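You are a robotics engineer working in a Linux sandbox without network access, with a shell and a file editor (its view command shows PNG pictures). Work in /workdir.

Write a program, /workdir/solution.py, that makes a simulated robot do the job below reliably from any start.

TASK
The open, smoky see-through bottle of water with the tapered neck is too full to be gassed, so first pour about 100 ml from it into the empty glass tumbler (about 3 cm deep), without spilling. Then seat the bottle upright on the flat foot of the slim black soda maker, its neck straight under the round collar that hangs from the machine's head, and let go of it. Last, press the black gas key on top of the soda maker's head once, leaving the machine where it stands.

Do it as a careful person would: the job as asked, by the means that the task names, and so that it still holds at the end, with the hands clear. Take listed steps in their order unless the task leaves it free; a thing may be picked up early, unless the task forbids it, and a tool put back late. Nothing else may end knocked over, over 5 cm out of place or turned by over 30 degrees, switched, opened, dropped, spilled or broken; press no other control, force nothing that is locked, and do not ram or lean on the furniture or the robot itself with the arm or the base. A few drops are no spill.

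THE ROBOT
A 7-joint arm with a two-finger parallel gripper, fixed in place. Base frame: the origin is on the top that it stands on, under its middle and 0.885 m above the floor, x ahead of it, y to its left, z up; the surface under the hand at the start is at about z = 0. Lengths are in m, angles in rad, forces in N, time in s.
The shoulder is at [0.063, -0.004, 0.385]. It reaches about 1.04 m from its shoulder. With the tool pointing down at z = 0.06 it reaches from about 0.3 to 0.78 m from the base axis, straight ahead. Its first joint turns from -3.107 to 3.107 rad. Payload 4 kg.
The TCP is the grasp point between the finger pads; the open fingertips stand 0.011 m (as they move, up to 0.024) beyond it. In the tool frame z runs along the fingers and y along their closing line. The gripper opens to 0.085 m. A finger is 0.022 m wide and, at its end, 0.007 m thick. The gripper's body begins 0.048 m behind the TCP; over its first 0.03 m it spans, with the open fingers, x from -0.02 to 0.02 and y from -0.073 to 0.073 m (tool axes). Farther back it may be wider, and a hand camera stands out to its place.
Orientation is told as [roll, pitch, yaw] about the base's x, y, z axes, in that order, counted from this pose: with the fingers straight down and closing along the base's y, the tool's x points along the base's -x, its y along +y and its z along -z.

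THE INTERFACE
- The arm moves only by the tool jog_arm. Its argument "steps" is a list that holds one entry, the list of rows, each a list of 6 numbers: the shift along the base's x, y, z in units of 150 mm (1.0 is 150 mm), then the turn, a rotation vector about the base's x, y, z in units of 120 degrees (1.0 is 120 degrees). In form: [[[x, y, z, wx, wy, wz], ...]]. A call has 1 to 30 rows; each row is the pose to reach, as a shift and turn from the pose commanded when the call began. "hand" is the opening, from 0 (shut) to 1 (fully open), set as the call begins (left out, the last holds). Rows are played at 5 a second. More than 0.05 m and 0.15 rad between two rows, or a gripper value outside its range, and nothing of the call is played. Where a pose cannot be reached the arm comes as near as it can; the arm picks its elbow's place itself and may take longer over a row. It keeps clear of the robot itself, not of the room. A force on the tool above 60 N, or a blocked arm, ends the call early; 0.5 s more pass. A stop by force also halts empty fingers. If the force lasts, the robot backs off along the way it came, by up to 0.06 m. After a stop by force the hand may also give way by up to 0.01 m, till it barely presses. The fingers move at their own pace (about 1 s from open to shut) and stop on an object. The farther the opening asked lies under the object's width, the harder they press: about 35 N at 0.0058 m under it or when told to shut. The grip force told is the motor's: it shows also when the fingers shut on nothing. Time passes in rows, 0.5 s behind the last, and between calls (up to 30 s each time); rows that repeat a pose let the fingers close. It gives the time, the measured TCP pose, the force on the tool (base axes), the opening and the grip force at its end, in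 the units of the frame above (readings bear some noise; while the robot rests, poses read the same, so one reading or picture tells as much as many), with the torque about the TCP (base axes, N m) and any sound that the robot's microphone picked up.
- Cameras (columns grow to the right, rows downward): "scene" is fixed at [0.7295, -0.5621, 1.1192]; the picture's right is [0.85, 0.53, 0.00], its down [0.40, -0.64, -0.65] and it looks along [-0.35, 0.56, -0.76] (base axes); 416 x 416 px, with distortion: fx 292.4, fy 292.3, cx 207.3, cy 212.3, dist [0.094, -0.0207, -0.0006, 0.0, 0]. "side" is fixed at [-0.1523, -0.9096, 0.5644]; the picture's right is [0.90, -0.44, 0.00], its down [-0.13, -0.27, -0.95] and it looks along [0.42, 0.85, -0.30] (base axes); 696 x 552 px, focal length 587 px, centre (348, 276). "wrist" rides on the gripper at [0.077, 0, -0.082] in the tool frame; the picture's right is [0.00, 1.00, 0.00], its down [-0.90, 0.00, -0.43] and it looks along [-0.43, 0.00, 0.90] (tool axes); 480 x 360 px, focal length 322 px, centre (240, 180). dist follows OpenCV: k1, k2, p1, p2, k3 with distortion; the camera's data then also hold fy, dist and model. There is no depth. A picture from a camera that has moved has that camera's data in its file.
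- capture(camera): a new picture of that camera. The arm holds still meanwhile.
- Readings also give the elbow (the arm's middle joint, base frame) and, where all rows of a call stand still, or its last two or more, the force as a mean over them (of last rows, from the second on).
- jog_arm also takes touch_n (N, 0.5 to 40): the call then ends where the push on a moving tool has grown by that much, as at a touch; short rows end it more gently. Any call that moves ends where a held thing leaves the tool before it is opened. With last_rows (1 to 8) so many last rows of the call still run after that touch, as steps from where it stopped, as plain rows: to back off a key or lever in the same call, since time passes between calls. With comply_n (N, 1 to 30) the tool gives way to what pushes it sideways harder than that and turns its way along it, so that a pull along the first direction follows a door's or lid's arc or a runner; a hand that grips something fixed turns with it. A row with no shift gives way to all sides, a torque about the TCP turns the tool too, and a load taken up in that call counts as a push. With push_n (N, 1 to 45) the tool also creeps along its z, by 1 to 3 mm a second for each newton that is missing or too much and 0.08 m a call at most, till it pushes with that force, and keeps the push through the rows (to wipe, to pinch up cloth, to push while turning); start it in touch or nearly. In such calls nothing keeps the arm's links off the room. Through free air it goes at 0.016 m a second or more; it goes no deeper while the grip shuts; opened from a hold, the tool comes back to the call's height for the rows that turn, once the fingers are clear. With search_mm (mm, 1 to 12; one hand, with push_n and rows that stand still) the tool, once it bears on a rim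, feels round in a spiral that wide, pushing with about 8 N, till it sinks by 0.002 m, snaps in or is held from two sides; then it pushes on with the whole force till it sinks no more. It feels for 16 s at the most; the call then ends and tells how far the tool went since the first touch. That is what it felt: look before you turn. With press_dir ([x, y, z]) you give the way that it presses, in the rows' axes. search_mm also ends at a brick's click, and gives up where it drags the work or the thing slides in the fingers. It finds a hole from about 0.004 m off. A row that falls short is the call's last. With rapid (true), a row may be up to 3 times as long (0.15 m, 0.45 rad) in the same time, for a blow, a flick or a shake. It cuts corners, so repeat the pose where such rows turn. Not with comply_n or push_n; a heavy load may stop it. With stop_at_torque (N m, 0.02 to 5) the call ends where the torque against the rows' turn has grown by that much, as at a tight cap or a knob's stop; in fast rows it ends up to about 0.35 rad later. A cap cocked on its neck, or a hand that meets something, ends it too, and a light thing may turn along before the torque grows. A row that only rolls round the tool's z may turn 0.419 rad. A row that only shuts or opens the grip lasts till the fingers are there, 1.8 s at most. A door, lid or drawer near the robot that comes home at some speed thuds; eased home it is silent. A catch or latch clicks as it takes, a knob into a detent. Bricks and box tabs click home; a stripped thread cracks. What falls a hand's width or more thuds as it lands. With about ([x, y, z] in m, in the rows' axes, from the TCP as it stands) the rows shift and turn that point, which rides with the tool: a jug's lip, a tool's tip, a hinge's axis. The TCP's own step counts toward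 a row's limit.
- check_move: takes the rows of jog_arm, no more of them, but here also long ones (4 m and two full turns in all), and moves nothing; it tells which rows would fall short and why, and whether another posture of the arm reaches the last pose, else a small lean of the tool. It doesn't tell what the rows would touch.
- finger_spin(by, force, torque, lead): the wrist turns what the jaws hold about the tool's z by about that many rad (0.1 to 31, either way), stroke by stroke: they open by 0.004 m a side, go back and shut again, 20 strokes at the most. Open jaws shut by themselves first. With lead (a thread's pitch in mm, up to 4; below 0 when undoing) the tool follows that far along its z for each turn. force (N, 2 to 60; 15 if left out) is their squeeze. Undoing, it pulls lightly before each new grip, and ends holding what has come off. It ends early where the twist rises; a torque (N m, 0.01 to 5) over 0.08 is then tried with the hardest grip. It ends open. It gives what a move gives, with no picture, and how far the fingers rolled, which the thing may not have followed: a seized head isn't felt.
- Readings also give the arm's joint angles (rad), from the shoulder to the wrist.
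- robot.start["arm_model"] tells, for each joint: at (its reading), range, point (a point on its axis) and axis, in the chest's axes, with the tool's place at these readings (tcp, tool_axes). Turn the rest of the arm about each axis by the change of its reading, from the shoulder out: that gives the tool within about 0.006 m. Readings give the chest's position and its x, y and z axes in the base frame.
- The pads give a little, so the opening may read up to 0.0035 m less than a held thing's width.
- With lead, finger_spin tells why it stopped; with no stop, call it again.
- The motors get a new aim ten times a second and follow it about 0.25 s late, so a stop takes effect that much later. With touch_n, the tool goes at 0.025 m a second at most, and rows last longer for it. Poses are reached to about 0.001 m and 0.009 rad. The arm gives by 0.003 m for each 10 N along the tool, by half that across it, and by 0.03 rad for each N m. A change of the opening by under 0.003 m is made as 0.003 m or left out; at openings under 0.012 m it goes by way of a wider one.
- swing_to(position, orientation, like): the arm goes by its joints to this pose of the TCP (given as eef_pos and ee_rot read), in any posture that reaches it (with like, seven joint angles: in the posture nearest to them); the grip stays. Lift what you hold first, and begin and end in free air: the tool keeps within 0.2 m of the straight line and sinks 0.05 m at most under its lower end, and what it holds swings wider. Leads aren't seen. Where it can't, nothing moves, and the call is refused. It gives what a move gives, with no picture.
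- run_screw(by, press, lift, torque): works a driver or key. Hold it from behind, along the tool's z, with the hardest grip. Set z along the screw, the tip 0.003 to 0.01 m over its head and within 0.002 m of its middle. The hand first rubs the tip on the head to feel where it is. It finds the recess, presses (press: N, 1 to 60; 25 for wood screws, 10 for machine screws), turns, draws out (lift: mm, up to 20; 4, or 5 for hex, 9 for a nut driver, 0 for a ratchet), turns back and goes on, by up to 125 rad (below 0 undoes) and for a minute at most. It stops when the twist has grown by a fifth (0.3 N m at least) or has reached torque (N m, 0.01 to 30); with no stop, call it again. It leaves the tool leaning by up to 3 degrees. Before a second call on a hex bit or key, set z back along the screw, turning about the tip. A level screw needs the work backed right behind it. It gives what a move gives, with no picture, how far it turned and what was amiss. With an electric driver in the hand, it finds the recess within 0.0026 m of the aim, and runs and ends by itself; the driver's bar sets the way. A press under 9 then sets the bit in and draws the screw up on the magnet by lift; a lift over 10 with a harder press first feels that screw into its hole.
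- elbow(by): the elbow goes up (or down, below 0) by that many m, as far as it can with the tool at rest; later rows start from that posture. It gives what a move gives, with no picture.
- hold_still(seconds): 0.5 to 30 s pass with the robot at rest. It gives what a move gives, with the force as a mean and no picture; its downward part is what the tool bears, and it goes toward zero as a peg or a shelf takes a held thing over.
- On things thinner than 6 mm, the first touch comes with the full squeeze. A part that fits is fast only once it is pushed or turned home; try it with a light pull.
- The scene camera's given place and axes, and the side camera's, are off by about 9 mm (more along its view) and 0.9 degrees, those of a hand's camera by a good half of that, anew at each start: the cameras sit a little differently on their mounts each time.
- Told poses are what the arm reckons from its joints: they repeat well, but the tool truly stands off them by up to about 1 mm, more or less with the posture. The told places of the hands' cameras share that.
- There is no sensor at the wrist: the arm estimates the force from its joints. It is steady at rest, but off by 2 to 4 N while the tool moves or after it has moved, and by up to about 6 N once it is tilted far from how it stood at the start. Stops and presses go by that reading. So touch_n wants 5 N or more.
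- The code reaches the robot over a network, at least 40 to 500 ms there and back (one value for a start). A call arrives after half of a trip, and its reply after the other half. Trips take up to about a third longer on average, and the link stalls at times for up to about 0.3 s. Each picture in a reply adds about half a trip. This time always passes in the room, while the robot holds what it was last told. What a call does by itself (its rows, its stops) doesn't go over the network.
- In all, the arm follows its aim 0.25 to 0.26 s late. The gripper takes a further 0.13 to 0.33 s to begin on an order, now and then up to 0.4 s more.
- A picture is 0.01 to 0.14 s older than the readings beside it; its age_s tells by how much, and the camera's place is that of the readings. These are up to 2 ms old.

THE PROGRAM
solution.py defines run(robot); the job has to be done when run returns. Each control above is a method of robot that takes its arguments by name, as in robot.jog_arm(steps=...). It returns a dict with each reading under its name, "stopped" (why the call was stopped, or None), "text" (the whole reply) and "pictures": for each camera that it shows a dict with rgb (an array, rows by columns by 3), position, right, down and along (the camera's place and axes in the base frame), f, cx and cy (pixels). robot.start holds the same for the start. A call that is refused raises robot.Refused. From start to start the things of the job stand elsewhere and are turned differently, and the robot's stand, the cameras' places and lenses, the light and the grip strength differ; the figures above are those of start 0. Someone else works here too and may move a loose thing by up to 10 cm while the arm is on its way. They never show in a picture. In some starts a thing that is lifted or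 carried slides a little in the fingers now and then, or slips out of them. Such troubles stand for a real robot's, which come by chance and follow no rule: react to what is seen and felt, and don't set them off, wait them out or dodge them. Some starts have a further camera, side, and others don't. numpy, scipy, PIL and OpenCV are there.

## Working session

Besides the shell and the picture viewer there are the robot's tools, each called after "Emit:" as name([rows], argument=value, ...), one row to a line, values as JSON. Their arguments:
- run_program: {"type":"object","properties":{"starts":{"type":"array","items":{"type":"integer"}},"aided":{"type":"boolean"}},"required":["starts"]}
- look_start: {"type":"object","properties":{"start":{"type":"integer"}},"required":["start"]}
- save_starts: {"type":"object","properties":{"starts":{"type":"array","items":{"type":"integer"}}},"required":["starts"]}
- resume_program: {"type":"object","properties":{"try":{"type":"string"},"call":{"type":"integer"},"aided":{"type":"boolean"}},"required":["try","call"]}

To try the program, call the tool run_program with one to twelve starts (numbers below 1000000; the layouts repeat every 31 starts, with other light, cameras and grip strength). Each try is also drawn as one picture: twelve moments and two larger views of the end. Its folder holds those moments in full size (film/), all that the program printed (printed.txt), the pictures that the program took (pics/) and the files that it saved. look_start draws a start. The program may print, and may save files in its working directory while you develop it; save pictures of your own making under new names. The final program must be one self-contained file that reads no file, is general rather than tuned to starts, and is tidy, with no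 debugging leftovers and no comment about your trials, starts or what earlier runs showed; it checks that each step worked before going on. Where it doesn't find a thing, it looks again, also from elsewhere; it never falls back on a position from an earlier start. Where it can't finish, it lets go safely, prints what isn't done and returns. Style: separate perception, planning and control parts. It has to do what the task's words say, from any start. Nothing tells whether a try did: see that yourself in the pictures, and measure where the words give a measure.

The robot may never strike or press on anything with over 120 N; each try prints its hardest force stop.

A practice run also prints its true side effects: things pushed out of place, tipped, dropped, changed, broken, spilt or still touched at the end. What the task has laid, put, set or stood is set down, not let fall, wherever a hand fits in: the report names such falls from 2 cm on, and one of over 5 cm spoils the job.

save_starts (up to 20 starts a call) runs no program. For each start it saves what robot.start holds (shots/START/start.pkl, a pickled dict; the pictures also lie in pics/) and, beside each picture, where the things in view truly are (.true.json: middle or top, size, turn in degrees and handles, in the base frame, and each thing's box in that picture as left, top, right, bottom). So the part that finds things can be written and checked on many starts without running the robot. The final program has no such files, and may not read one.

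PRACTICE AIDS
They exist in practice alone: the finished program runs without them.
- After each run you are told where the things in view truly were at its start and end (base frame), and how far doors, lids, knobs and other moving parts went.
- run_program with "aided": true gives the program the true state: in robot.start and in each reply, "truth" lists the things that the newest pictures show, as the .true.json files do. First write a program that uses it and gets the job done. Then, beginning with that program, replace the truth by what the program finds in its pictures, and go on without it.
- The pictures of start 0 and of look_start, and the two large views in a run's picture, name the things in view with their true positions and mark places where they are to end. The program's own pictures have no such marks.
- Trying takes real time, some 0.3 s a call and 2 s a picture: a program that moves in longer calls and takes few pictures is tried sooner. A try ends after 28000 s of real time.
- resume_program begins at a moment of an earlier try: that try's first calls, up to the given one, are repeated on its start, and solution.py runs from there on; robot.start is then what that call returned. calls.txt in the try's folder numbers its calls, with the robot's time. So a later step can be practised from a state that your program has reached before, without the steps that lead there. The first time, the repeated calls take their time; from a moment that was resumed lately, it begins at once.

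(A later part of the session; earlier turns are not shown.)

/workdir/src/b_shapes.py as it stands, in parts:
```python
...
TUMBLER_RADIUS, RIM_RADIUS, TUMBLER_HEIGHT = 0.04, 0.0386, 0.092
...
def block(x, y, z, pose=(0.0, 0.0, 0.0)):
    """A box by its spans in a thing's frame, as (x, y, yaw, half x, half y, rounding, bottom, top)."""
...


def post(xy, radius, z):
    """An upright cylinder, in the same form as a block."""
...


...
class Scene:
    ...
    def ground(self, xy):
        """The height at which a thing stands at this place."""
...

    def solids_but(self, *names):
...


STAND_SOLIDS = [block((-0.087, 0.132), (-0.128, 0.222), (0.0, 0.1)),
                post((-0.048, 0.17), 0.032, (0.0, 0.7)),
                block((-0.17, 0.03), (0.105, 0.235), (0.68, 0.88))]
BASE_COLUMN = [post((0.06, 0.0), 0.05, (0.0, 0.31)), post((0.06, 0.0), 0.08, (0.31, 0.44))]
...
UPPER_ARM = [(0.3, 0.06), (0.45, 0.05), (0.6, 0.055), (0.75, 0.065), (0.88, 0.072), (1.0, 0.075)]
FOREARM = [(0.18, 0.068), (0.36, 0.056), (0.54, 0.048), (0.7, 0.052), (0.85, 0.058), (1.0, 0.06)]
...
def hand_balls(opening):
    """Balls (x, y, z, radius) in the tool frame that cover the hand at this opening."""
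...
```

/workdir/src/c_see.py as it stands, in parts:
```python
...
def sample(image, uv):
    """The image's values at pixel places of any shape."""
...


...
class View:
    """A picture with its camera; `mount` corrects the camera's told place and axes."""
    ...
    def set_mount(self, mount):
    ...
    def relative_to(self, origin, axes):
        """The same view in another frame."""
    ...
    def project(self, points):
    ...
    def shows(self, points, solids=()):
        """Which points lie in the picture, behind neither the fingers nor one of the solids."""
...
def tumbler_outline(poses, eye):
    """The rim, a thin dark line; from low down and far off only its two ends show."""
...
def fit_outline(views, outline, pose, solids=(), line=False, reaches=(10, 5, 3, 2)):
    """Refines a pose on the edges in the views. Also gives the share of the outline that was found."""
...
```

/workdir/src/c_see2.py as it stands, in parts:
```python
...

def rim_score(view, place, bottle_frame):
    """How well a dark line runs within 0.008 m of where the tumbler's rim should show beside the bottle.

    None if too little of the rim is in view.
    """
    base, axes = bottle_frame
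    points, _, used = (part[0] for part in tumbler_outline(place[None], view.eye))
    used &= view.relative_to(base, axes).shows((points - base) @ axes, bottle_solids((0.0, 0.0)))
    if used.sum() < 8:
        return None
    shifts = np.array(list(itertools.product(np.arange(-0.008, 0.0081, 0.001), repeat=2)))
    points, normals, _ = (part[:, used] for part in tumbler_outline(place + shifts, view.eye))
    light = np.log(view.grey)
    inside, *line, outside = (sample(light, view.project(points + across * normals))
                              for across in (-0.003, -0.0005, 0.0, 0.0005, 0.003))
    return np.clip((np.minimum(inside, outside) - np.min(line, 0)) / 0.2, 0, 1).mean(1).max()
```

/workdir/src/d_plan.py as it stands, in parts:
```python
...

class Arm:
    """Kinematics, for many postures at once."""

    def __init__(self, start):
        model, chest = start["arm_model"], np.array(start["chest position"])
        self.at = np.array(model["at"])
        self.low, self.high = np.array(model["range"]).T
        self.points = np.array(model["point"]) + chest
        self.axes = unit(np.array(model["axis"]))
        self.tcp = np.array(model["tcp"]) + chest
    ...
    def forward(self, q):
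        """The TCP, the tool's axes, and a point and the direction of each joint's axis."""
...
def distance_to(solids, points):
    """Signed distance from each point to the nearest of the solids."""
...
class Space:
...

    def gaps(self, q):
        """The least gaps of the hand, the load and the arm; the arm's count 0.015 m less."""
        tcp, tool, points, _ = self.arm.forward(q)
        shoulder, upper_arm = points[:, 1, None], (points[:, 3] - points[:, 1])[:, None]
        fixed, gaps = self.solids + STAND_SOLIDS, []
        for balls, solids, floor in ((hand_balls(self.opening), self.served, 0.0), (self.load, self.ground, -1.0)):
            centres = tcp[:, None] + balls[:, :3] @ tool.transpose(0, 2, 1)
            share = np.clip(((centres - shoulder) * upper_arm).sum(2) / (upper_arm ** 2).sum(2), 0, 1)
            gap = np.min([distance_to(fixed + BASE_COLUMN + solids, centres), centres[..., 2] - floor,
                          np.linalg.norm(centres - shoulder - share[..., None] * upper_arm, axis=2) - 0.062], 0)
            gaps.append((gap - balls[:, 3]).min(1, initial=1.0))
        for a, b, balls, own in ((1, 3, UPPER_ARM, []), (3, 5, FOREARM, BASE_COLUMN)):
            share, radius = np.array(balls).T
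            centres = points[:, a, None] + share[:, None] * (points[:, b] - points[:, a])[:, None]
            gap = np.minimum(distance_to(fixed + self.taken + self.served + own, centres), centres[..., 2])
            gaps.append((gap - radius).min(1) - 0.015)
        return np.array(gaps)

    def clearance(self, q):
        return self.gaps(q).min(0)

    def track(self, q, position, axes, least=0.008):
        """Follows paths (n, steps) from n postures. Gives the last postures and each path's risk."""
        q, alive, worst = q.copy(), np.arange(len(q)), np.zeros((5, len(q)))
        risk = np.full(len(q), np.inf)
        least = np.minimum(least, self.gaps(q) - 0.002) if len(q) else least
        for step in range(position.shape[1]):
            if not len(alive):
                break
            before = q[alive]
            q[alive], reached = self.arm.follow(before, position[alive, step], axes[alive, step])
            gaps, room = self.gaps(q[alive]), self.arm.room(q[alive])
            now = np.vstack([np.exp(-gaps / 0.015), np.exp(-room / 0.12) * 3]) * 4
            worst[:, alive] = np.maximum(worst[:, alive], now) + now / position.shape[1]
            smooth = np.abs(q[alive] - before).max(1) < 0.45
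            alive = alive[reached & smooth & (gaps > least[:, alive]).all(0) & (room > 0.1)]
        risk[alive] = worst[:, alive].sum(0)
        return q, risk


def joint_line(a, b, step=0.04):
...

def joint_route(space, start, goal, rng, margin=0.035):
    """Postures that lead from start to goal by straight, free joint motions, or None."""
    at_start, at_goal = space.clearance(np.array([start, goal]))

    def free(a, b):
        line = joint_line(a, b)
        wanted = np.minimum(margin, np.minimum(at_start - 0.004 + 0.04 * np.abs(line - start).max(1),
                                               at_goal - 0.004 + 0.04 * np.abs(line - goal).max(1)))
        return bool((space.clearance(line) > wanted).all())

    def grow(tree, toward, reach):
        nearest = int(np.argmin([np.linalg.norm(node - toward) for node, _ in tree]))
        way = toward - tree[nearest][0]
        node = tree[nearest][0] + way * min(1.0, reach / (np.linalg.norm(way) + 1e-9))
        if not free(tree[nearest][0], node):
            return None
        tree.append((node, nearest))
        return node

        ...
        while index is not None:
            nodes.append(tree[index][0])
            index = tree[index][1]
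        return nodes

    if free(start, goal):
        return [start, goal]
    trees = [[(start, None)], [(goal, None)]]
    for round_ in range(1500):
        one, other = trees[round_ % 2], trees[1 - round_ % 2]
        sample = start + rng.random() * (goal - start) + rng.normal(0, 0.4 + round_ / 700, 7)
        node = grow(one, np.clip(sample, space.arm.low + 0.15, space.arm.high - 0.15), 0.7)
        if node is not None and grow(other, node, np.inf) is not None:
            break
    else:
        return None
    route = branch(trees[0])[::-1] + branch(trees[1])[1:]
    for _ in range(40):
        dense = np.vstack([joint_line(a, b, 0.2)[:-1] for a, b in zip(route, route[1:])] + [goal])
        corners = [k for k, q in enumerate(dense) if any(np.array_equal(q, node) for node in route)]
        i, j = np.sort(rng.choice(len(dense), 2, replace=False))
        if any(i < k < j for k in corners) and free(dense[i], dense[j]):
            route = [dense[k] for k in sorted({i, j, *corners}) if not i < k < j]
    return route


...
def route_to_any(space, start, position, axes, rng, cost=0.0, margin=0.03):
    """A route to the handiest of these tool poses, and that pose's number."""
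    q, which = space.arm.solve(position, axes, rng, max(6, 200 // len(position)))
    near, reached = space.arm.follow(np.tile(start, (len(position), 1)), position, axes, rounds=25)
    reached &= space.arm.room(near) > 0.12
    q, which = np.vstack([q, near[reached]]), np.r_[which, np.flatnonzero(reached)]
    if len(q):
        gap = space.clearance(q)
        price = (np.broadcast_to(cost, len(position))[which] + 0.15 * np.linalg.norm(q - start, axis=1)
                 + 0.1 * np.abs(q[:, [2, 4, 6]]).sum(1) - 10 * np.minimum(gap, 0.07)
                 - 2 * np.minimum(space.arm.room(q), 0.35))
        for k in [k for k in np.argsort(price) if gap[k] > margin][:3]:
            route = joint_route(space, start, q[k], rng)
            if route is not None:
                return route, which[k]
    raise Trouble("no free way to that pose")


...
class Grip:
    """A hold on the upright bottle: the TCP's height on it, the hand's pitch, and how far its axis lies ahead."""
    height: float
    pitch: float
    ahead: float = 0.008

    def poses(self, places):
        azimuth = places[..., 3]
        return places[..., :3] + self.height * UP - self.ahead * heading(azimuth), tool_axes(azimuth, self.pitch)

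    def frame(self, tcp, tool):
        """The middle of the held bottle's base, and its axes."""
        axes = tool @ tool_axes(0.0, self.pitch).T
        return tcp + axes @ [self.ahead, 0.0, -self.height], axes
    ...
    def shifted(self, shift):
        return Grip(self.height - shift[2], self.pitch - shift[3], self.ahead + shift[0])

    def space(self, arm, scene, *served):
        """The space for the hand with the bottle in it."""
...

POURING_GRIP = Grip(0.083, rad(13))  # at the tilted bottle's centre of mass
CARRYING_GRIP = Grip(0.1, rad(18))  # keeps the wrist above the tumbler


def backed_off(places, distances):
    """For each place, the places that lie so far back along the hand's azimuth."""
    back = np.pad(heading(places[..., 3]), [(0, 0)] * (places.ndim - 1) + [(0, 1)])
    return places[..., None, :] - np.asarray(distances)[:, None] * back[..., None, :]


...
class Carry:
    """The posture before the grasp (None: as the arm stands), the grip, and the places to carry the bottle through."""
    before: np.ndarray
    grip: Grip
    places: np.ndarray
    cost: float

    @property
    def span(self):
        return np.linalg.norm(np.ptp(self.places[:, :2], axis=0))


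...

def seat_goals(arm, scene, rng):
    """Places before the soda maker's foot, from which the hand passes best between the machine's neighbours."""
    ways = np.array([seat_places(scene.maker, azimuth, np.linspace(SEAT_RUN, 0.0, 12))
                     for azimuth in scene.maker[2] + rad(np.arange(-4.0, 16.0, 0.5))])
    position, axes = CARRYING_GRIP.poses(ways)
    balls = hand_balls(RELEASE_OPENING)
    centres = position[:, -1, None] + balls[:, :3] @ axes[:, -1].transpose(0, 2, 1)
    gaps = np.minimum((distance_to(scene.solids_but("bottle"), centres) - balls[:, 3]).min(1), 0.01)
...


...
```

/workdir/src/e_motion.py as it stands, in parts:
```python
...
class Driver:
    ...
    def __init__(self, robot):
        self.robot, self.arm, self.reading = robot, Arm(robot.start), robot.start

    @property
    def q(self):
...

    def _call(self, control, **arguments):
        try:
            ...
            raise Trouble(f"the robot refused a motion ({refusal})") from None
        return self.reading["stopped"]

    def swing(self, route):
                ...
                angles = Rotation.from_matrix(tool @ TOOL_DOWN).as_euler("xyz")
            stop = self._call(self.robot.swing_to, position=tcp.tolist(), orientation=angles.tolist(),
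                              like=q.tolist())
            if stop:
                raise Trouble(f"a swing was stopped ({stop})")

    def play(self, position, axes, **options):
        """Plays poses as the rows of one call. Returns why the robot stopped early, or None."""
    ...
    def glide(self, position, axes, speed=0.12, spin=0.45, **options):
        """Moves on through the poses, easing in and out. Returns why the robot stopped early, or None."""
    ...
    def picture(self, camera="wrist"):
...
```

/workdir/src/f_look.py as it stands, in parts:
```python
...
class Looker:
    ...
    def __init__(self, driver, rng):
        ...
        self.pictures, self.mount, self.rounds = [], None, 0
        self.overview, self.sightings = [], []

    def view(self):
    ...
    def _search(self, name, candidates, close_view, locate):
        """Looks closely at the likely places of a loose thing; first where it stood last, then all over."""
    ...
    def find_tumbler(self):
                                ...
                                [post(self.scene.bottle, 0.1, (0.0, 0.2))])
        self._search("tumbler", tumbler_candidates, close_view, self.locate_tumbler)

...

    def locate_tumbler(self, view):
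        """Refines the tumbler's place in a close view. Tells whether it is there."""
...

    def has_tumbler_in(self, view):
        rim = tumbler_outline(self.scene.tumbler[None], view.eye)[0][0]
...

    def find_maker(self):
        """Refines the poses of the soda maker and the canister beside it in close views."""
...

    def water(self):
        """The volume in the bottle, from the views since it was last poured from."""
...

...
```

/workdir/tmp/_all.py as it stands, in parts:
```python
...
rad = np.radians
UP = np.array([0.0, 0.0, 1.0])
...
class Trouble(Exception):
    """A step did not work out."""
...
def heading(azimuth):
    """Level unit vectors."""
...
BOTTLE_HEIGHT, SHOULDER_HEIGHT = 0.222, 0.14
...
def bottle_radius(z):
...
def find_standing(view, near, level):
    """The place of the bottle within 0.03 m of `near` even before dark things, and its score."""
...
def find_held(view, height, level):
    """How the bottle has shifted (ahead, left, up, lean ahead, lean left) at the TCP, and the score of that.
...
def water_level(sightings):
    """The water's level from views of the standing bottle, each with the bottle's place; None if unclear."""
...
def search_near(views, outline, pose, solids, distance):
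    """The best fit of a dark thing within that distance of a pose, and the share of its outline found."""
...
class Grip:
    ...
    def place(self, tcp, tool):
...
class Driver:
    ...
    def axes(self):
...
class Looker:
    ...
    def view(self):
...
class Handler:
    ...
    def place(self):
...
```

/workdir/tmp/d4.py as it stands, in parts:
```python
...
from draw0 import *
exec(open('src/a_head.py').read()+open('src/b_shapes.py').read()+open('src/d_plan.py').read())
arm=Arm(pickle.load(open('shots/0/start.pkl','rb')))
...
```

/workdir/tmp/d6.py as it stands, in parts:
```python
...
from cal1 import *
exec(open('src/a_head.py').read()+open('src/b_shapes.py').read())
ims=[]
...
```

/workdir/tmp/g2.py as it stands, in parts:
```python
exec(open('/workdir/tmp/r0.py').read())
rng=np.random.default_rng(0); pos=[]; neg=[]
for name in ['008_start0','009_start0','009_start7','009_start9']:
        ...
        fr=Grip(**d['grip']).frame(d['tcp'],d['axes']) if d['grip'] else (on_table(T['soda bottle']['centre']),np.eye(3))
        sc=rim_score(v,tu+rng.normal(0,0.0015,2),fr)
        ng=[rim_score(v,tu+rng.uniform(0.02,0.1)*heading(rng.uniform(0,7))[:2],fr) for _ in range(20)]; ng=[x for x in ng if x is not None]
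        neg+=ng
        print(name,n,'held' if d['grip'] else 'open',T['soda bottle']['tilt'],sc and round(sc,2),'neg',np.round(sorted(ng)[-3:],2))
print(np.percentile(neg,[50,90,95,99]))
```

```bash
cd /workdir && python - <<'EOF'
s=open('src/c_see2.py').read()
old=s[s.index("def rim_score"):]
new='''def rim_missing(view, place, base, axes):
    """Whether the tumbler's rim fails to show within 0.008 m of its place, beside a bottle with that base and axes."""
    points, _, used = (part[0] for part in tumbler_outline(place[None], view.eye))
    x, y, z = ((view.eye + np.linspace(0, 1, 60)[:, None, None] * (points - view.eye) - base) @ axes).T
    used &= view.shows(points) & ~((np.hypot(x, y) < bottle_radius(z) + 0.0015) & (z < BOTTLE_HEIGHT)).any(1)
    if used.sum() < 8:
        return False
    shifts = np.array(list(itertools.product(np.arange(-0.008, 0.0081, 0.001), repeat=2)))
    points, normals, _ = (part[:, used] for part in tumbler_outline(place + shifts, view.eye))
    light = np.log(view.grey)
    inside, *line, outside = (sample(light, view.project(points + across * normals))
                              for across in (-0.003, -0.0005, 0.0, 0.0005, 0.003))
    score = np.clip((np.minimum(inside, outside) - np.min(line, 0)) / 0.2, 0, 1).mean(1).max()
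    return score < np.interp(used.sum(), [8, 24], [0.75, 0.55])


'''
s=s.replace(old,new); open('src/c_see2.py','w').write(s)
s=open('tmp/g2.py').read()
s=s.replace("rng=np.random.default_rng(0);","""import inspect
src=open('/workdir/src/c_see2.py').read(); src=src[src.index('def rim_missing'):].replace('return False','return None').replace('return score < np.interp','return used.sum(), round(float(score),2), score < np.interp'); exec(src)
rng=np.random.default_rng(0);""")
s=s.replace("rim_score(v,tu+rng.normal(0,0.0015,2),fr)","rim_missing(v,tu+rng.normal(0,0.0015,2),*fr)").replace("rim_score(v,tu+rng.uniform(0.02,0.1)*heading(rng.uniform(0,7))[:2],fr)","rim_missing(v,tu+rng.uniform(0.02,0.1)*heading(rng.uniform(0,7))[:2],*fr)")
s=s.replace("ng=[x for x in ng if x is not None]","ng=[x[2] for x in ng if x is not None]")
s=s.replace("""        print(name,n,'held' if d['grip'] else 'open',T['soda bottle']['tilt'],sc and round(sc,2),'neg',np.round(sorted(ng)[-3:],2))""","""        if sc and (sc[1]<0.9 or T['soda bottle']['tilt']>30): print(name,n,'held' if d['grip'] else 'open',T['soda bottle']['tilt'],int(sc[0]),sc[1],sc[2])""").replace("print(np.percentile(neg,[50,90,95,99]))","print(len(neg),np.mean(neg))")
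open('tmp/g2.py','w').write(s)
EOF
python tmp/g2.py
```

```text
008_start0 51 open 0 34 0.66 False
008_start0 57 open 0 34 0.65 False
008_start0 64 open 0 25 0.74 False
008_start0 73 open 0 19 0.76 False
008_start0 84 held 56 14 1.0 False
008_start0 90 held 56 16 1.0 False
008_start0 100 open 0 34 0.78 False
008_start0 108 open 0 34 0.8 False
008_start0 117 held 56 10 1.0 False
008_start0 123 held 56 15 1.0 False
008_start0 133 open 0 34 0.85 False
008_start0 145 open 0 17 0.85 False
009_start0 86 held 56 12 1.0 False
009_start0 92 held 56 10 1.0 False
009_start0 110 held 55 13 1.0 False
009_start0 116 held 56 15 1.0 False
009_start7 64 held 55 10 1.0 False
009_start7 78 open 0 34 0.8 False
009_start7 88 held 56 9 1.0 False
009_start7 94 held 56 10 1.0 False
009_start9 57 open 0 17 0.86 False
009_start9 59 open 0 17 0.85 False
009_start9 98 open 0 17 0.85 False
009_start9 100 open 0 17 0.84 False
009_start9 127 open 0 18 0.83 False
1150 0.9921739130434782
```

```bash
cd /workdir && python - <<'EOF'
import re
def sub(path, old, new, count=1):
    s=open(path).read(); assert old in s, (path, old); open(path,'w').write(s.replace(old,new,count))
def between(path, a, b, new):
    s=open(path).read(); i=s.index(a); j=s.index(b,i) if b else len(s); open(path,'w').write(s[:i]+new+s[j:])

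sub('src/b_shapes.py','''                post((-0.048, 0.17), 0.032, (0.0, 0.7)),
                block((-0.17, 0.03), (0.105, 0.235), (0.68, 0.88))]''','''                post((-0.048, 0.17), 0.03, (0.0, 0.8)),
                block((-0.145, -0.015), (0.13, 0.21), (0.785, 0.865))]''')

P='src/d_plan.py'
between(P,'    def gaps(self, q):','    def clearance(self, q):','''    def gaps(self, q):
        """The least gaps of the hand, the load and the arm's two links (0.015 m less), and the hand's height."""
        tcp, tool, points, _ = self.arm.forward(q)
        shoulder, upper_arm = points[:, 1, None], (points[:, 3] - points[:, 1])[:, None]
        fixed, gaps, heights = self.solids + STAND_SOLIDS, [], []
        for balls, solids in ((hand_balls(self.opening), self.served), (self.load, self.ground)):
            centres = tcp[:, None] + balls[:, :3] @ tool.transpose(0, 2, 1)
            share = np.clip(((centres - shoulder) * upper_arm).sum(2) / (upper_arm ** 2).sum(2), 0, 1)
            gap = np.min([distance_to(fixed + BASE_COLUMN + solids, centres), CEILING - centres[..., 2],
                          np.linalg.norm(centres - shoulder - share[..., None] * upper_arm, axis=2) - 0.062], 0)
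            gaps.append((gap - balls[:, 3]).min(1, initial=1.0))
            heights.append((centres[..., 2] - balls[:, 3]).min(1, initial=1.0))
        for a, b, balls, own in ((1, 3, UPPER_ARM, []), (3, 5, FOREARM, BASE_COLUMN)):
            share, radius = np.array(balls).T
            centres = points[:, a, None] + share[:, None] * (points[:, b] - points[:, a])[:, None]
            gap = np.minimum(distance_to(fixed + self.taken + self.served + own, centres), centres[..., 2])
            gaps.append((gap - radius).min(1) - 0.015)
        return np.array(gaps + heights[:1])

''')
sub(P,"np.zeros((5, len(q)))","np.zeros((6, len(q)))")
sub(P,"class Arm:\n","CEILING = 1.05\n\n\nclass Arm:\n")
between(P,'def joint_route(','    def grow(','''def line_check(space, start, goal):
    """A test for straight joint motions on the way from start to goal.

    They keep clear of the solids and above the tumbler's height; near their ends, as far as these do.
    """
    ends = space.gaps(np.array([start, goal])) - 0.004
    margins = np.array([0.035, 0.035, 0.025, 0.025, TUMBLER_HEIGHT + 0.015])[:, None]

    def free(a, b):
        line = joint_line(a, b)
        near_ends = [ends[:, k, None] + 0.04 * np.abs(line - end).max(1) for k, end in enumerate((start, goal))]
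        return bool((space.gaps(line) > np.minimum(margins, np.minimum(*near_ends))).all())
    return free


def joint_route(space, start, goal, rng):
    """Postures that lead from start to goal by straight, free joint motions, or None."""
    free = line_check(space, start, goal)

''')
sub(P,"    for round_ in range(1500):","    for round_ in range(900):")
sub(P,"rng.normal(0, 0.4 + round_ / 700, 7)\n        node = grow(one, np.clip(sample, space.arm.low + 0.15, space.arm.high - 0.15), 0.7)",
      "rng.normal(0, 0.25 + round_ / 500, 7)\n        node = grow(one, np.clip(sample, space.arm.low + 0.4, space.arm.high - 0.15), 0.7)")
sub(P,"    for _ in range(40):\n        dense","    for _ in range(80):\n        dense")
between(P,"        for k in [k for k in np.argsort(price) if gap[k] > margin][:3]:",'    raise Trouble("no free way to that pose")','''        choice = []
        for k in np.argsort(price):
            if gap[k] > margin and len(choice) < 8 and all(np.abs(q[k] - q[other]).max() > 0.25 for other in choice):
                choice.append(k)
        straight = [k for k in choice
                    if price[k] < price[choice[0]] + 0.5 and line_check(space, start, q[k])(start, q[k])]
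        for k in straight + choice[:3]:
            route = joint_route(space, start, q[k], rng)
            if route is not None:
                return route, which[k]
''')
sub(P,"    ahead: float = 0.008\n","    ahead: float\n")
sub(P,"        return Grip(self.height - shift[2], self.pitch - shift[3], self.ahead + shift[0])",
      "        return Grip(self.height - shift[2], np.clip(self.pitch - shift[3], rad(8), rad(30)), self.ahead + shift[0])")
between(P,"POURING_GRIP = Grip(","\n\ndef backed_off",'''POURING_GRIP = Grip(0.083, rad(13), 0.003)  # at the tilted bottle's centre of mass
CARRYING_GRIP = Grip(0.1, rad(18), 0.003)  # keeps the wrist above the tumbler
SEATING_GRIP = Grip(0.1, rad(18), 0.007)  # keeps the knuckles short of the canister
''')
s=open(P).read(); i=s.index("def seat_goals"); s=s[:i]+s[i:].replace("CARRYING_GRIP","SEATING_GRIP"); open(P,'w').write(s)

M='src/e_motion.py'
sub(M,"        self.robot, self.arm, self.reading = robot, Arm(robot.start), robot.start\n","        self.robot, self.arm, self.reading = robot, Arm(robot.start), robot.start\n        self.clicks = 0\n")
between(M,"    @property\n    def force","    def _call","")
sub(M,'''        return self.reading["stopped"]
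''','''        self.clicks += "click" in str(self.reading.get("heard"))
        return self.reading["stopped"]
''')
between(M,"            stop = self._call(self.robot.swing_to","            if stop:",'''            try:
                stop = self._call(self.robot.swing_to, position=tcp.tolist(), orientation=angles.tolist(),
                                  like=q.tolist())
            except Trouble:
                stop = self.glide(*self.arm.forward(joint_line(self.q, q)[1:])[:2])
''')

L='src/f_look.py'
sub(L,"        self.overview, self.sightings = [], []\n","        self.overview, self.sightings, self.level = [], [], None\n        self.tumbler_doubted, self.false_alarms = False, 0\n")
between(L,'''        self._search("tumbler", tumbler_candidates''',"    def locate_tumbler",'''        before = self.scene.tumbler
        self._search("tumbler", tumbler_candidates, close_view, self.locate_tumbler)
        if before is not None:
            self.false_alarms = self.false_alarms + 1 if np.linalg.norm(self.scene.tumbler - before) < 0.006 else 0
        self.tumbler_doubted = False

    def locate_bottle(self, view):
        """Refines the bottle's place in a close view. Tells whether it is there."""
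        scene = self.scene
        view = view.relative_to(scene.ground(scene.bottle) * UP, np.eye(3))
        place, share = search_near([view], bottle_outline, scene.bottle,
                                   scene.solids_but("bottle", "tumbler", "maker"), 0.021)
        stands_out = share >= 0.7
        level = self.level or water_level([(view, place if stands_out else scene.bottle)])
        if level is None:
            return False
        if not stands_out:
            place, score = find_standing(view, scene.bottle, level)
            if score < 0.4:
                return False
        scene.bottle = place
        self.sightings.append((view, place))
        self.level = water_level(self.sightings[:3]) or level
        return True

''')
between(L,"    def has_tumbler_in","    def find_maker",'''    def check_tumbler(self, view, bottle_base, bottle_axes):
        """Notes a doubt if the view should show the tumbler beside the bottle, but doesn't."""
        near = np.linalg.norm(view.eye[:2] - self.scene.tumbler) < 0.35
        if near and self.false_alarms < 2 and rim_missing(view, self.scene.tumbler, bottle_base, bottle_axes):
            self.tumbler_doubted = True

    def locate_maker(self, view):
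        """Refines the soda maker's place by its foot, with the bottle on it. Tells whether it is there."""
        scene = self.scene
        maker, share = fit_outline([view], soda_maker_outline, scene.maker, scene.solids_but("maker"), reaches=(6, 3, 2))
        return share > 0.5 and np.linalg.norm(maker[:2] - scene.maker[:2]) < 0.004

''')
between(L,"    def water(self):",None,'''    def forget_water(self):
        self.sightings, self.level = [], None

    def held_shift(self, grip):
        """How the bottle has shifted from this grip, or None if it isn't seen. Checks the tumbler as well."""
        view = View(self.driver.picture(), open_hand=False).set_mount(self.mount)
        base, axes = grip.frame(self.driver.tcp, self.driver.axes)
        shift, score = find_held(view.relative_to(base, axes), grip.height, self.level if axes[2, 2] > 0.99 else None)
        self.check_tumbler(view, base, axes)
        return shift if score > 0.3 else None


''')
EOF
cat build.py
```

```text
import sys,glob
parts=sorted(glob.glob('/workdir/src/*.py'))
def source(extra=()):
    return ''.join(open(p).read() for p in list(parts)+list(extra))
if __name__=='__main__':
    open('/workdir/solution.py','w').write(source(sys.argv[1:]).rstrip()+'\n')
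```

```bash
cd /workdir && ls -la . src tmp runs && wc -l src/*.py && cat src/a_head.py src/b_shapes.py
```

```text
.:
total 124
drwxr-xr-x  8 agent agent  4096 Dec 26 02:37 .
drwxr-xr-x 22 root  root   4096 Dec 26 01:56 ..
-rw-r--r--  1 agent agent   255 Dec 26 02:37 build.py
drwxr-xr-x  2 agent agent  4096 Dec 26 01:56 pics
drwxr-xr-x 25 agent agent  4096 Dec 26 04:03 runs
drwxr-xr-x 22 agent agent  4096 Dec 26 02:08 shots
-rw-r--r--  1 agent agent 85964 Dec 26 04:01 solution.py
drwxr-xr-x  2 agent agent  4096 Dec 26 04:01 src
drwxr-xr-x  3 agent agent  4096 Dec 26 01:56 start0
drwxr-xr-x  3 agent agent  4096 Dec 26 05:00 tmp

runs:
total 100
drwxr-xr-x 25 agent agent 4096 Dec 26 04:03 .
drwxr-xr-x  8 agent agent 4096 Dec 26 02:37 ..
drwxr-xr-x  4 agent agent 4096 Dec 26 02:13 002_start0
drwxr-xr-x  4 agent agent 4096 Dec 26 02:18 003_start0
drwxr-xr-x  4 agent agent 4096 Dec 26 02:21 004_start9
drwxr-xr-x  4 agent agent 4096 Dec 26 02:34 005_start0
drwxr-xr-x  4 agent agent 4096 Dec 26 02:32 005_start11
drwxr-xr-x  4 agent agent 4096 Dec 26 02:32 005_start14
drwxr-xr-x  4 agent agent 4096 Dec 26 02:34 005_start2
drwxr-xr-x  4 agent agent 4096 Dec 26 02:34 005_start3
drwxr-xr-x  4 agent agent 4096 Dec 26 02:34 005_start5
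drwxr-xr-x  4 agent agent 4096 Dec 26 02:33 005_start6
drwxr-xr-x  4 agent agent 4096 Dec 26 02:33 005_start8
drwxr-xr-x  4 agent agent 4096 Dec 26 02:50 006_start0
drwxr-xr-x  4 agent agent 4096 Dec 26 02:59 007_start0
drwxr-xr-x  4 agent agent 4096 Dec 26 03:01 007_start1
drwxr-xr-x  4 agent agent 4096 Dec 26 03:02 007_start2
drwxr-xr-x  4 agent agent 4096 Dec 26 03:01 007_start3
drwxr-xr-x  4 agent agent 4096 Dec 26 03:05 007_start5
drwxr-xr-x  4 agent agent 4096 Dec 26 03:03 007_start6
drwxr-xr-x  4 agent agent 4096 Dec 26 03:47 008_start0
drwxr-xr-x  4 agent agent 4096 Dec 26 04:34 009_start0
drwxr-xr-x  4 agent agent 4096 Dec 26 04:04 009_start16
drwxr-xr-x  4 agent agent 4096 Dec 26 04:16 009_start7
drwxr-xr-x  4 agent agent 4096 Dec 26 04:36 009_start9

src:
total 108
drwxr-xr-x 2 agent agent  4096 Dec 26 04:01 .
drwxr-xr-x 8 agent agent  4096 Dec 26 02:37 ..
-rw-r--r-- 1 agent agent  1929 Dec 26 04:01 a_head.py
-rw-r--r-- 1 agent agent  5758 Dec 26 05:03 b_shapes.py
-rw-r--r-- 1 agent agent 15392 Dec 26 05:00 c_see.py
-rw-r--r-- 1 agent agent  7485 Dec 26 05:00 c_see2.py
-rw-r--r-- 1 agent agent  6076 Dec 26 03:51 c_see3.py
-rw-r--r-- 1 agent agent 23185 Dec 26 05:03 d_plan.py
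-rw-r--r-- 1 agent agent  3547 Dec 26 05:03 e_motion.py
-rw-r--r-- 1 agent agent  9354 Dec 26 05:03 f_look.py
-rw-r--r-- 1 agent agent 14200 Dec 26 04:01 g_job.py

tmp:
total 12920
drwxr-xr-x 3 agent agent    4096 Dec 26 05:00 .
drwxr-xr-x 8 agent agent    4096 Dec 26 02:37 ..
-rwxr-xr-x 1 agent agent     141 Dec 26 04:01 L.sh
drwxr-xr-x 2 agent agent    4096 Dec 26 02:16 __pycache__
-rw-r--r-- 1 agent agent   84832 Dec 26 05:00 _all.py
-rw-r--r-- 1 agent agent    2167 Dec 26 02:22 ba0.py
-rw-r--r-- 1 agent agent    1556 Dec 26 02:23 ba1.py
-rw-r--r-- 1 agent agent    2518 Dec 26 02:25 cal1.py
-rw-r--r-- 1 agent agent    1420 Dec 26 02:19 cam0.py
-rw-r--r-- 1 agent agent    2050 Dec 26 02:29 collect.py
-rw-r--r-- 1 agent agent     176 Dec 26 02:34 corr0.npy
-rw-r--r-- 1 agent agent     176 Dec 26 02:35 corr11.npy
-rw-r--r-- 1 agent agent     176 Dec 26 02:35 corr14.npy
-rw-r--r-- 1 agent agent     176 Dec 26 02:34 corr2.npy
-rw-r--r-- 1 agent agent     176 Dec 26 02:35 corr3.npy
-rw-r--r-- 1 agent agent     176 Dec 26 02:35 corr5.npy
-rw-r--r-- 1 agent agent     176 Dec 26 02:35 corr6.npy
-rw-r--r-- 1 agent agent     176 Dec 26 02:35 corr8.npy
-rw-r--r-- 1 agent agent     176 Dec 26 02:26 corr9.npy
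-rw-r--r-- 1 agent agent    1335 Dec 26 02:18 ctl.py
-rw-r--r-- 1 agent agent     834 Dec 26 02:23 d1.py
-rw-r--r-- 1 agent agent    1678 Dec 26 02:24 d2.py
-rw-r--r-- 1 agent agent     872 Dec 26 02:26 d3.py
-rw-r--r-- 1 agent agent     928 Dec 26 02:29 d4.py
-rw-r--r-- 1 agent agent     659 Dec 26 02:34 d5.py
-rw-r--r-- 1 agent agent     763 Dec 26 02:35 d6.py
-rw-r--r-- 1 agent agent     782 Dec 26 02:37 dev.py
-rw-r--r-- 1 agent agent    1333 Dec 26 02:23 draw0.py
-rw-r--r-- 1 agent agent     317 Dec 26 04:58 g1.py
-rw-r--r-- 1 agent agent    1207 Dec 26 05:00 g2.py
-rw-r--r-- 1 agent agent     759 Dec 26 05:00 g3.py
-rw-r--r-- 1 agent agent     390 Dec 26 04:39 h0.py
-rw-r--r-- 1 agent agent    1473 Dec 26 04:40 h1.py
-rw-r--r-- 1 agent agent     256 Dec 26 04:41 h2.py
-rw-r--r-- 1 agent agent    4287 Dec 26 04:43 h3.py
-rw-r--r-- 1 agent agent     733 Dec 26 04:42 h4.py
-rw-r--r-- 1 agent agent    1961 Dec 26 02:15 kin0.py
-rw-r--r-- 1 agent agent    2350 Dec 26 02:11 lib0.py
-rw-r--r-- 1 agent agent    4709 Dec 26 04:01 log.py
-rw-r--r-- 1 agent agent     176 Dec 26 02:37 m0.npy
-rw-r--r-- 1 agent agent     176 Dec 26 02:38 m11.npy
-rw-r--r-- 1 agent agent     176 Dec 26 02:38 m14.npy
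-rw-r--r-- 1 agent agent     176 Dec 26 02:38 m2.npy
-rw-r--r-- 1 agent agent     176 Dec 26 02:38 m3.npy
-rw-r--r-- 1 agent agent     176 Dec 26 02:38 m5.npy
-rw-r--r-- 1 agent agent     176 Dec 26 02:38 m6.npy
-rw-r--r-- 1 agent agent     176 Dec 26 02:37 m6_0.npy
-rw-r--r-- 1 agent agent     176 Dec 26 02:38 m6_11.npy
-rw-r--r-- 1 agent agent     176 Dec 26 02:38 m6_14.npy
-rw-r--r-- 1 agent agent     176 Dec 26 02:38 m6_2.npy
-rw-r--r-- 1 agent agent     176 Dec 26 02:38 m6_3.npy
-rw-r--r-- 1 agent agent     176 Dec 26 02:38 m6_5.npy
-rw-r--r-- 1 agent agent     176 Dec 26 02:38 m6_6.npy
-rw-r--r-- 1 agent agent     176 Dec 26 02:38 m6_8.npy
-rw-r--r-- 1 agent agent     176 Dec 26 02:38 m8.npy
-rw-r--r-- 1 agent agent    1322 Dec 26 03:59 o1.txt
-rw-r--r-- 1 agent agent    1415 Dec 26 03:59 o2.txt
-rw-r--r-- 1 agent agent    1200 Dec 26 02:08 ov.py
-rw-r--r-- 1 agent agent     701 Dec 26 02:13 ov2.py
-rw-r--r-- 1 agent agent    1716 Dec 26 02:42 p1.py
-rw-r--r-- 1 agent agent     499 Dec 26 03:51 p2.py
-rw-r--r-- 1 agent agent     609 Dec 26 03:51 p3.py
-rw-r--r-- 1 agent agent    1011 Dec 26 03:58 p4.py
-rw-r--r-- 1 agent agent     684 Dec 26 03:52 p5.py
-rw-r--r-- 1 agent agent    1704 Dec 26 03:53 p6.py
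-rw-r--r-- 1 agent agent     731 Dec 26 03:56 p7.py
-rw-r--r-- 1 agent agent     756 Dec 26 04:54 q1.py
-rw-r--r-- 1 agent agent     724 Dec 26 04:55 q2.py
-rw-r--r-- 1 agent agent     515 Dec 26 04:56 q3.py
-rw-r--r-- 1 agent agent    1023 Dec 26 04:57 q4.py
-rw-r--r-- 1 agent agent     795 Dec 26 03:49 r0.py
-rw-r--r-- 1 agent agent     188 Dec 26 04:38 r1.py
-rw-r--r-- 1 agent agent     681 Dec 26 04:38 r2.py
-rw-r--r-- 1 agent agent    1445 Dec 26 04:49 s1.py
-rw-r--r-- 1 agent agent    1558 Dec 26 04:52 s2.py
-rw-r--r-- 1 agent agent     519 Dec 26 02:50 s3.py
-rw-r--r-- 1 agent agent     587 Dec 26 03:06 s4.py
-rw-r--r-- 1 agent agent 3270293 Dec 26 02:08 sc0.png
-rw-r--r-- 1 agent agent 3255640 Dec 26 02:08 sc12.png
-rw-r--r-- 1 agent agent 1169032 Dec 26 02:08 sc18.png
-rw-r--r-- 1 agent agent 3006208 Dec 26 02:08 sc6.png
-rw-r--r-- 1 agent agent     624 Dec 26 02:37 t1.py
-rw-r--r-- 1 agent agent     912 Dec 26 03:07 t2.py
-rw-r--r-- 1 agent agent    1096 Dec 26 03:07 t3.py
-rw-r--r-- 1 agent agent     707 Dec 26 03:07 t4.py
-rw-r--r-- 1 agent agent    1644 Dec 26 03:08 t5.py
-rw-r--r-- 1 agent agent    1342 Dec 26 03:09 t6.py
-rw-r--r-- 1 agent agent     767 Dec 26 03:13 t7.py
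-rw-r--r-- 1 agent agent    1012 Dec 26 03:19 t8.py
-rw-r--r-- 1 agent agent    1281 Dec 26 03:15 t9.py
-rw-r--r-- 1 agent agent 2073220 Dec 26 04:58 v.png
-rw-r--r-- 1 agent agent    3275 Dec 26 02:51 x1.py
   67 src/a_head.py
  124 src/b_shapes.py
  300 src/c_see.py
  128 src/c_see2.py
  107 src/c_see3.py
  468 src/d_plan.py
   80 src/e_motion.py
  193 src/f_look.py
  324 src/g_job.py
 1791 total
"""Pour about 100 ml from the soda bottle into the tumbler, seat the bottle in
the soda maker and press its gas key.

Parts: shapes (sizes of the things), perception (pictures to places and water
level), planning (places to collision-free motions) and control (the job).
Lengths are in m, angles in rad, volumes in ml.
"""
import contextlib
import copy
import itertools
import warnings
from dataclasses import dataclass, field, replace

import cv2
import numpy as np
from scipy import ndimage
from scipy.optimize import brentq, least_squares
from scipy.spatial.transform import Rotation, Slerp

rad = np.radians
UP = np.array([0.0, 0.0, 1.0])
TOOL_DOWN = np.diag([-1.0, 1.0, -1.0])


class Trouble(Exception):
    """A step did not work out."""


def unit(v):
    return v / np.maximum(np.linalg.norm(v, axis=-1, keepdims=True), 1e-12)


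def wrap(angle):
    return (angle + np.pi) % (2 * np.pi) - np.pi


def turn(rotvec):
    return Rotation.from_rotvec(rotvec).as_matrix()


def rotvec_of(matrix):
    return Rotation.from_matrix(matrix).as_rotvec()


def heading(azimuth):
    """Level unit vectors."""
    return np.stack([np.cos(azimuth), np.sin(azimuth), np.zeros_like(azimuth, float)], -1)


def on_table(xy, z=0.0):
    return np.array([xy[0], xy[1], z])


def placed(points, pose):
    """Points of a thing's own frame in the base frame; pose is (x, y, yaw)."""
    return np.asarray(points, float) @ turn(pose[2] * UP).T + on_table(pose)


def tool_axes(azimuth, pitch, roll=0.0):
    """Tool axes with the fingers toward azimuth, pitched down, the camera on top at roll 0."""
    azimuth, pitch, roll = np.broadcast_arrays(azimuth, pitch, roll)
    ahead, c, s = heading(azimuth), np.cos(pitch)[..., None], np.sin(pitch)[..., None]
    z, top = c * ahead - s * UP, s * ahead + c * UP
    x = np.cos(roll)[..., None] * top + np.sin(roll)[..., None] * np.cross(z, top)
    return np.stack([x, np.cross(z, x), z], -1)


# ---------------------------------------------------------------------------
# Shapes
# ---------------------------------------------------------------------------

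BOTTLE_HEIGHT, SHOULDER_HEIGHT = 0.222, 0.14
BODY_RADIUS, NECK_RADIUS, BOTTLE_WALL = 0.038, 0.0168, 0.002
BOTTLE_PROFILE = np.array([(0.0, BODY_RADIUS), (SHOULDER_HEIGHT, BODY_RADIUS), (0.19, NECK_RADIUS),
                           (BOTTLE_HEIGHT, NECK_RADIUS)])
TUMBLER_RADIUS, RIM_RADIUS, TUMBLER_HEIGHT = 0.04, 0.0386, 0.092
CANISTER_RADIUS, CANISTER_HEIGHT = 0.048, 0.22

# The soda maker's frame: origin on the table under the collar, x into the machine.
FOOT_TOP, COLLAR_BOTTOM = 0.016, 0.248
KEY_TOP = np.array([0.025, 0.0, 0.345])


def bottle_radius(z):
    return np.interp(z, *BOTTLE_PROFILE.T)


def bottle_slope(z):
    return (bottle_radius(z + 1e-4) - bottle_radius(z - 1e-4)) / 2e-4


def block(x, y, z, pose=(0.0, 0.0, 0.0)):
    """A box by its spans in a thing's frame, as (x, y, yaw, half x, half y, rounding, bottom, top)."""
    middle = placed([np.mean(x), np.mean(y), 0.0], pose)
    return (*middle[:2], pose[2], np.ptp(x) / 2, np.ptp(y) / 2, 0.0, *z)


def post(xy, radius, z):
    """An upright cylinder, in the same form as a block."""
    return (xy[0], xy[1], 0.0, 0.0, 0.0, radius, *z)


def soda_maker_solids(pose):
    return [block((-0.06, 0.15), (-0.049, 0.049), (0.0, FOOT_TOP), pose),
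            block((0.055, 0.15), (-0.058, 0.05), (0.0, 0.335), pose),
            block((0.095, 0.135), (-0.04, 0.04), (0.335, 0.38), pose),
            block((-0.03, 0.1), (-0.03, 0.03), (0.29, 0.335), pose),
            post(pose, 0.028, (COLLAR_BOTTOM, 0.29))]


def appliance_solids(pose):
    """The ice maker with its lid's tab, the coffee machine, and the socket block with its leads.

    They make up one drinks station, whose frame is that of the soda maker's bay.
    """
    return [block((-0.12, 0.14), (0.072, 0.472), (0.0, 0.42), pose),
            block((-0.025, 0.045), (0.05, 0.072), (0.4, 0.415), pose),
            block((-0.355, -0.09), (0.47, 0.665), (0.0, 0.36), pose),
            block((-0.388, -0.336), (0.22, 0.425), (0.0, 0.122), pose),
            block((-0.336, -0.1), (0.34, 0.47), (0.0, 0.11), pose)]


def unfit_ground(pose):
    """Where the bottle must not come to stand: beyond the table's edges and on the station's cable."""
    spans = [((-3.0, 3.0), (-3.0, -0.2)), ((-3.0, 3.0), (0.55, 3.0)), ((-3.0, -1.13), (-3.0, 3.0)),
             ((0.33, 3.0), (-3.0, 3.0)), ((-0.45, -0.38), (0.32, 0.44)), ((-0.48, -0.44), (0.44, 0.55))]
    return [block(x, y, (-1.0, 0.05), pose) for x, y in spans]


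def bottle_solids(xy):
    return [post(xy, bottle_radius(z), (0.0, top))
            for z, top in ((0.0, 0.155), (0.155, 0.172), (0.172, 0.19), (0.19, BOTTLE_HEIGHT))]


@dataclass
class Scene:
    """Where the things stand: the station and the soda maker by (x, y, yaw), the others by (x, y)."""
    station: np.ndarray = None
    maker: np.ndarray = None
    canister: np.ndarray = None
    bottle: np.ndarray = None
    tumbler: np.ndarray = None

    def solids(self, *names):
        shapes = {"maker": soda_maker_solids, "bottle": bottle_solids,
                  "canister": lambda xy: [post(xy, CANISTER_RADIUS, (0.0, CANISTER_HEIGHT))],
                  "tumbler": lambda xy: [post(xy, TUMBLER_RADIUS, (0.0, TUMBLER_HEIGHT))]}
        return [solid for name in names if getattr(self, name) is not None
                for solid in shapes[name](getattr(self, name))]

    def ground(self, xy):
        """The height at which a thing stands at this place."""
        return FOOT_TOP if distance_to(self.solids("maker")[:1], on_table(xy, FOOT_TOP / 2)) < 0 else 0.0

    def solids_but(self, *names):
        others = [name for name in ("maker", "canister", "bottle", "tumbler") if name not in names]
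        return self.solids(*others) + appliance_solids(self.station)


STAND_SOLIDS = [block((-0.087, 0.132), (-0.128, 0.222), (0.0, 0.1)),
                post((-0.048, 0.17), 0.03, (0.0, 0.8)),
                block((-0.145, -0.015), (0.13, 0.21), (0.785, 0.865))]
BASE_COLUMN = [post((0.06, 0.0), 0.05, (0.0, 0.31)), post((0.06, 0.0), 0.08, (0.31, 0.44))]
UNSEEN_SOLIDS = [block((0.2, 2.0), (-2.0, 2.0), (0.0, 0.43), (0.06, 0.0, k * np.pi / 2)) for k in range(4)]

# Balls that cover the arm, as (share of the link's length, radius).
UPPER_ARM = [(0.3, 0.06), (0.45, 0.05), (0.6, 0.055), (0.75, 0.065), (0.88, 0.072), (1.0, 0.075)]
FOREARM = [(0.18, 0.068), (0.36, 0.056), (0.54, 0.048), (0.7, 0.052), (0.85, 0.058), (1.0, 0.06)]
FULL_OPENING = 0.085
SHUT_TIP = np.array([-0.009, 0.0, 0.023])
CAMERA_PLACE, CAMERA_DIP = np.array([0.077, 0.0, -0.082]), rad(25.5)


def hand_balls(opening):
    """Balls (x, y, z, radius) in the tool frame that cover the hand at this opening."""
    inward = (FULL_OPENING - opening) / 2
    forward = np.sqrt(0.0666 ** 2 - (0.055 - inward) ** 2) - 0.0375
    balls = [(0, 0, -0.26, 0.052), (0, 0, -0.22, 0.044), (0, 0, -0.185, 0.042), (0, 0, -0.15, 0.042),
             (0, 0, -0.115, 0.04), (0, 0.018, -0.07, 0.024), (0, -0.018, -0.07, 0.024),
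             (0.055, 0.03, -0.155, 0.026), (0.055, -0.03, -0.155, 0.026),
             (0.052, 0, -0.115, 0.014), (0.082, 0, -0.094, 0.022),
             (-0.047, 0, -0.12, 0.022), (-0.047, 0, -0.097, 0.022)]
    for side in (-1, 1):
        balls += [(0, side * 0.056, -0.082, 0.016), (0, side * (0.06 - inward / 2), -0.06, 0.014)]
        for x in (-0.008, 0.008):
            balls += [(x, side * (0.0675 - inward), -0.04 + forward, 0.007),
                      (x * 0.7, side * (0.048 - inward), -0.018 + forward, 0.008),
                      (x * 0.7, side * (0.046 - inward), 0.004 + forward, 0.008)]
    return np.array(balls, float)
```

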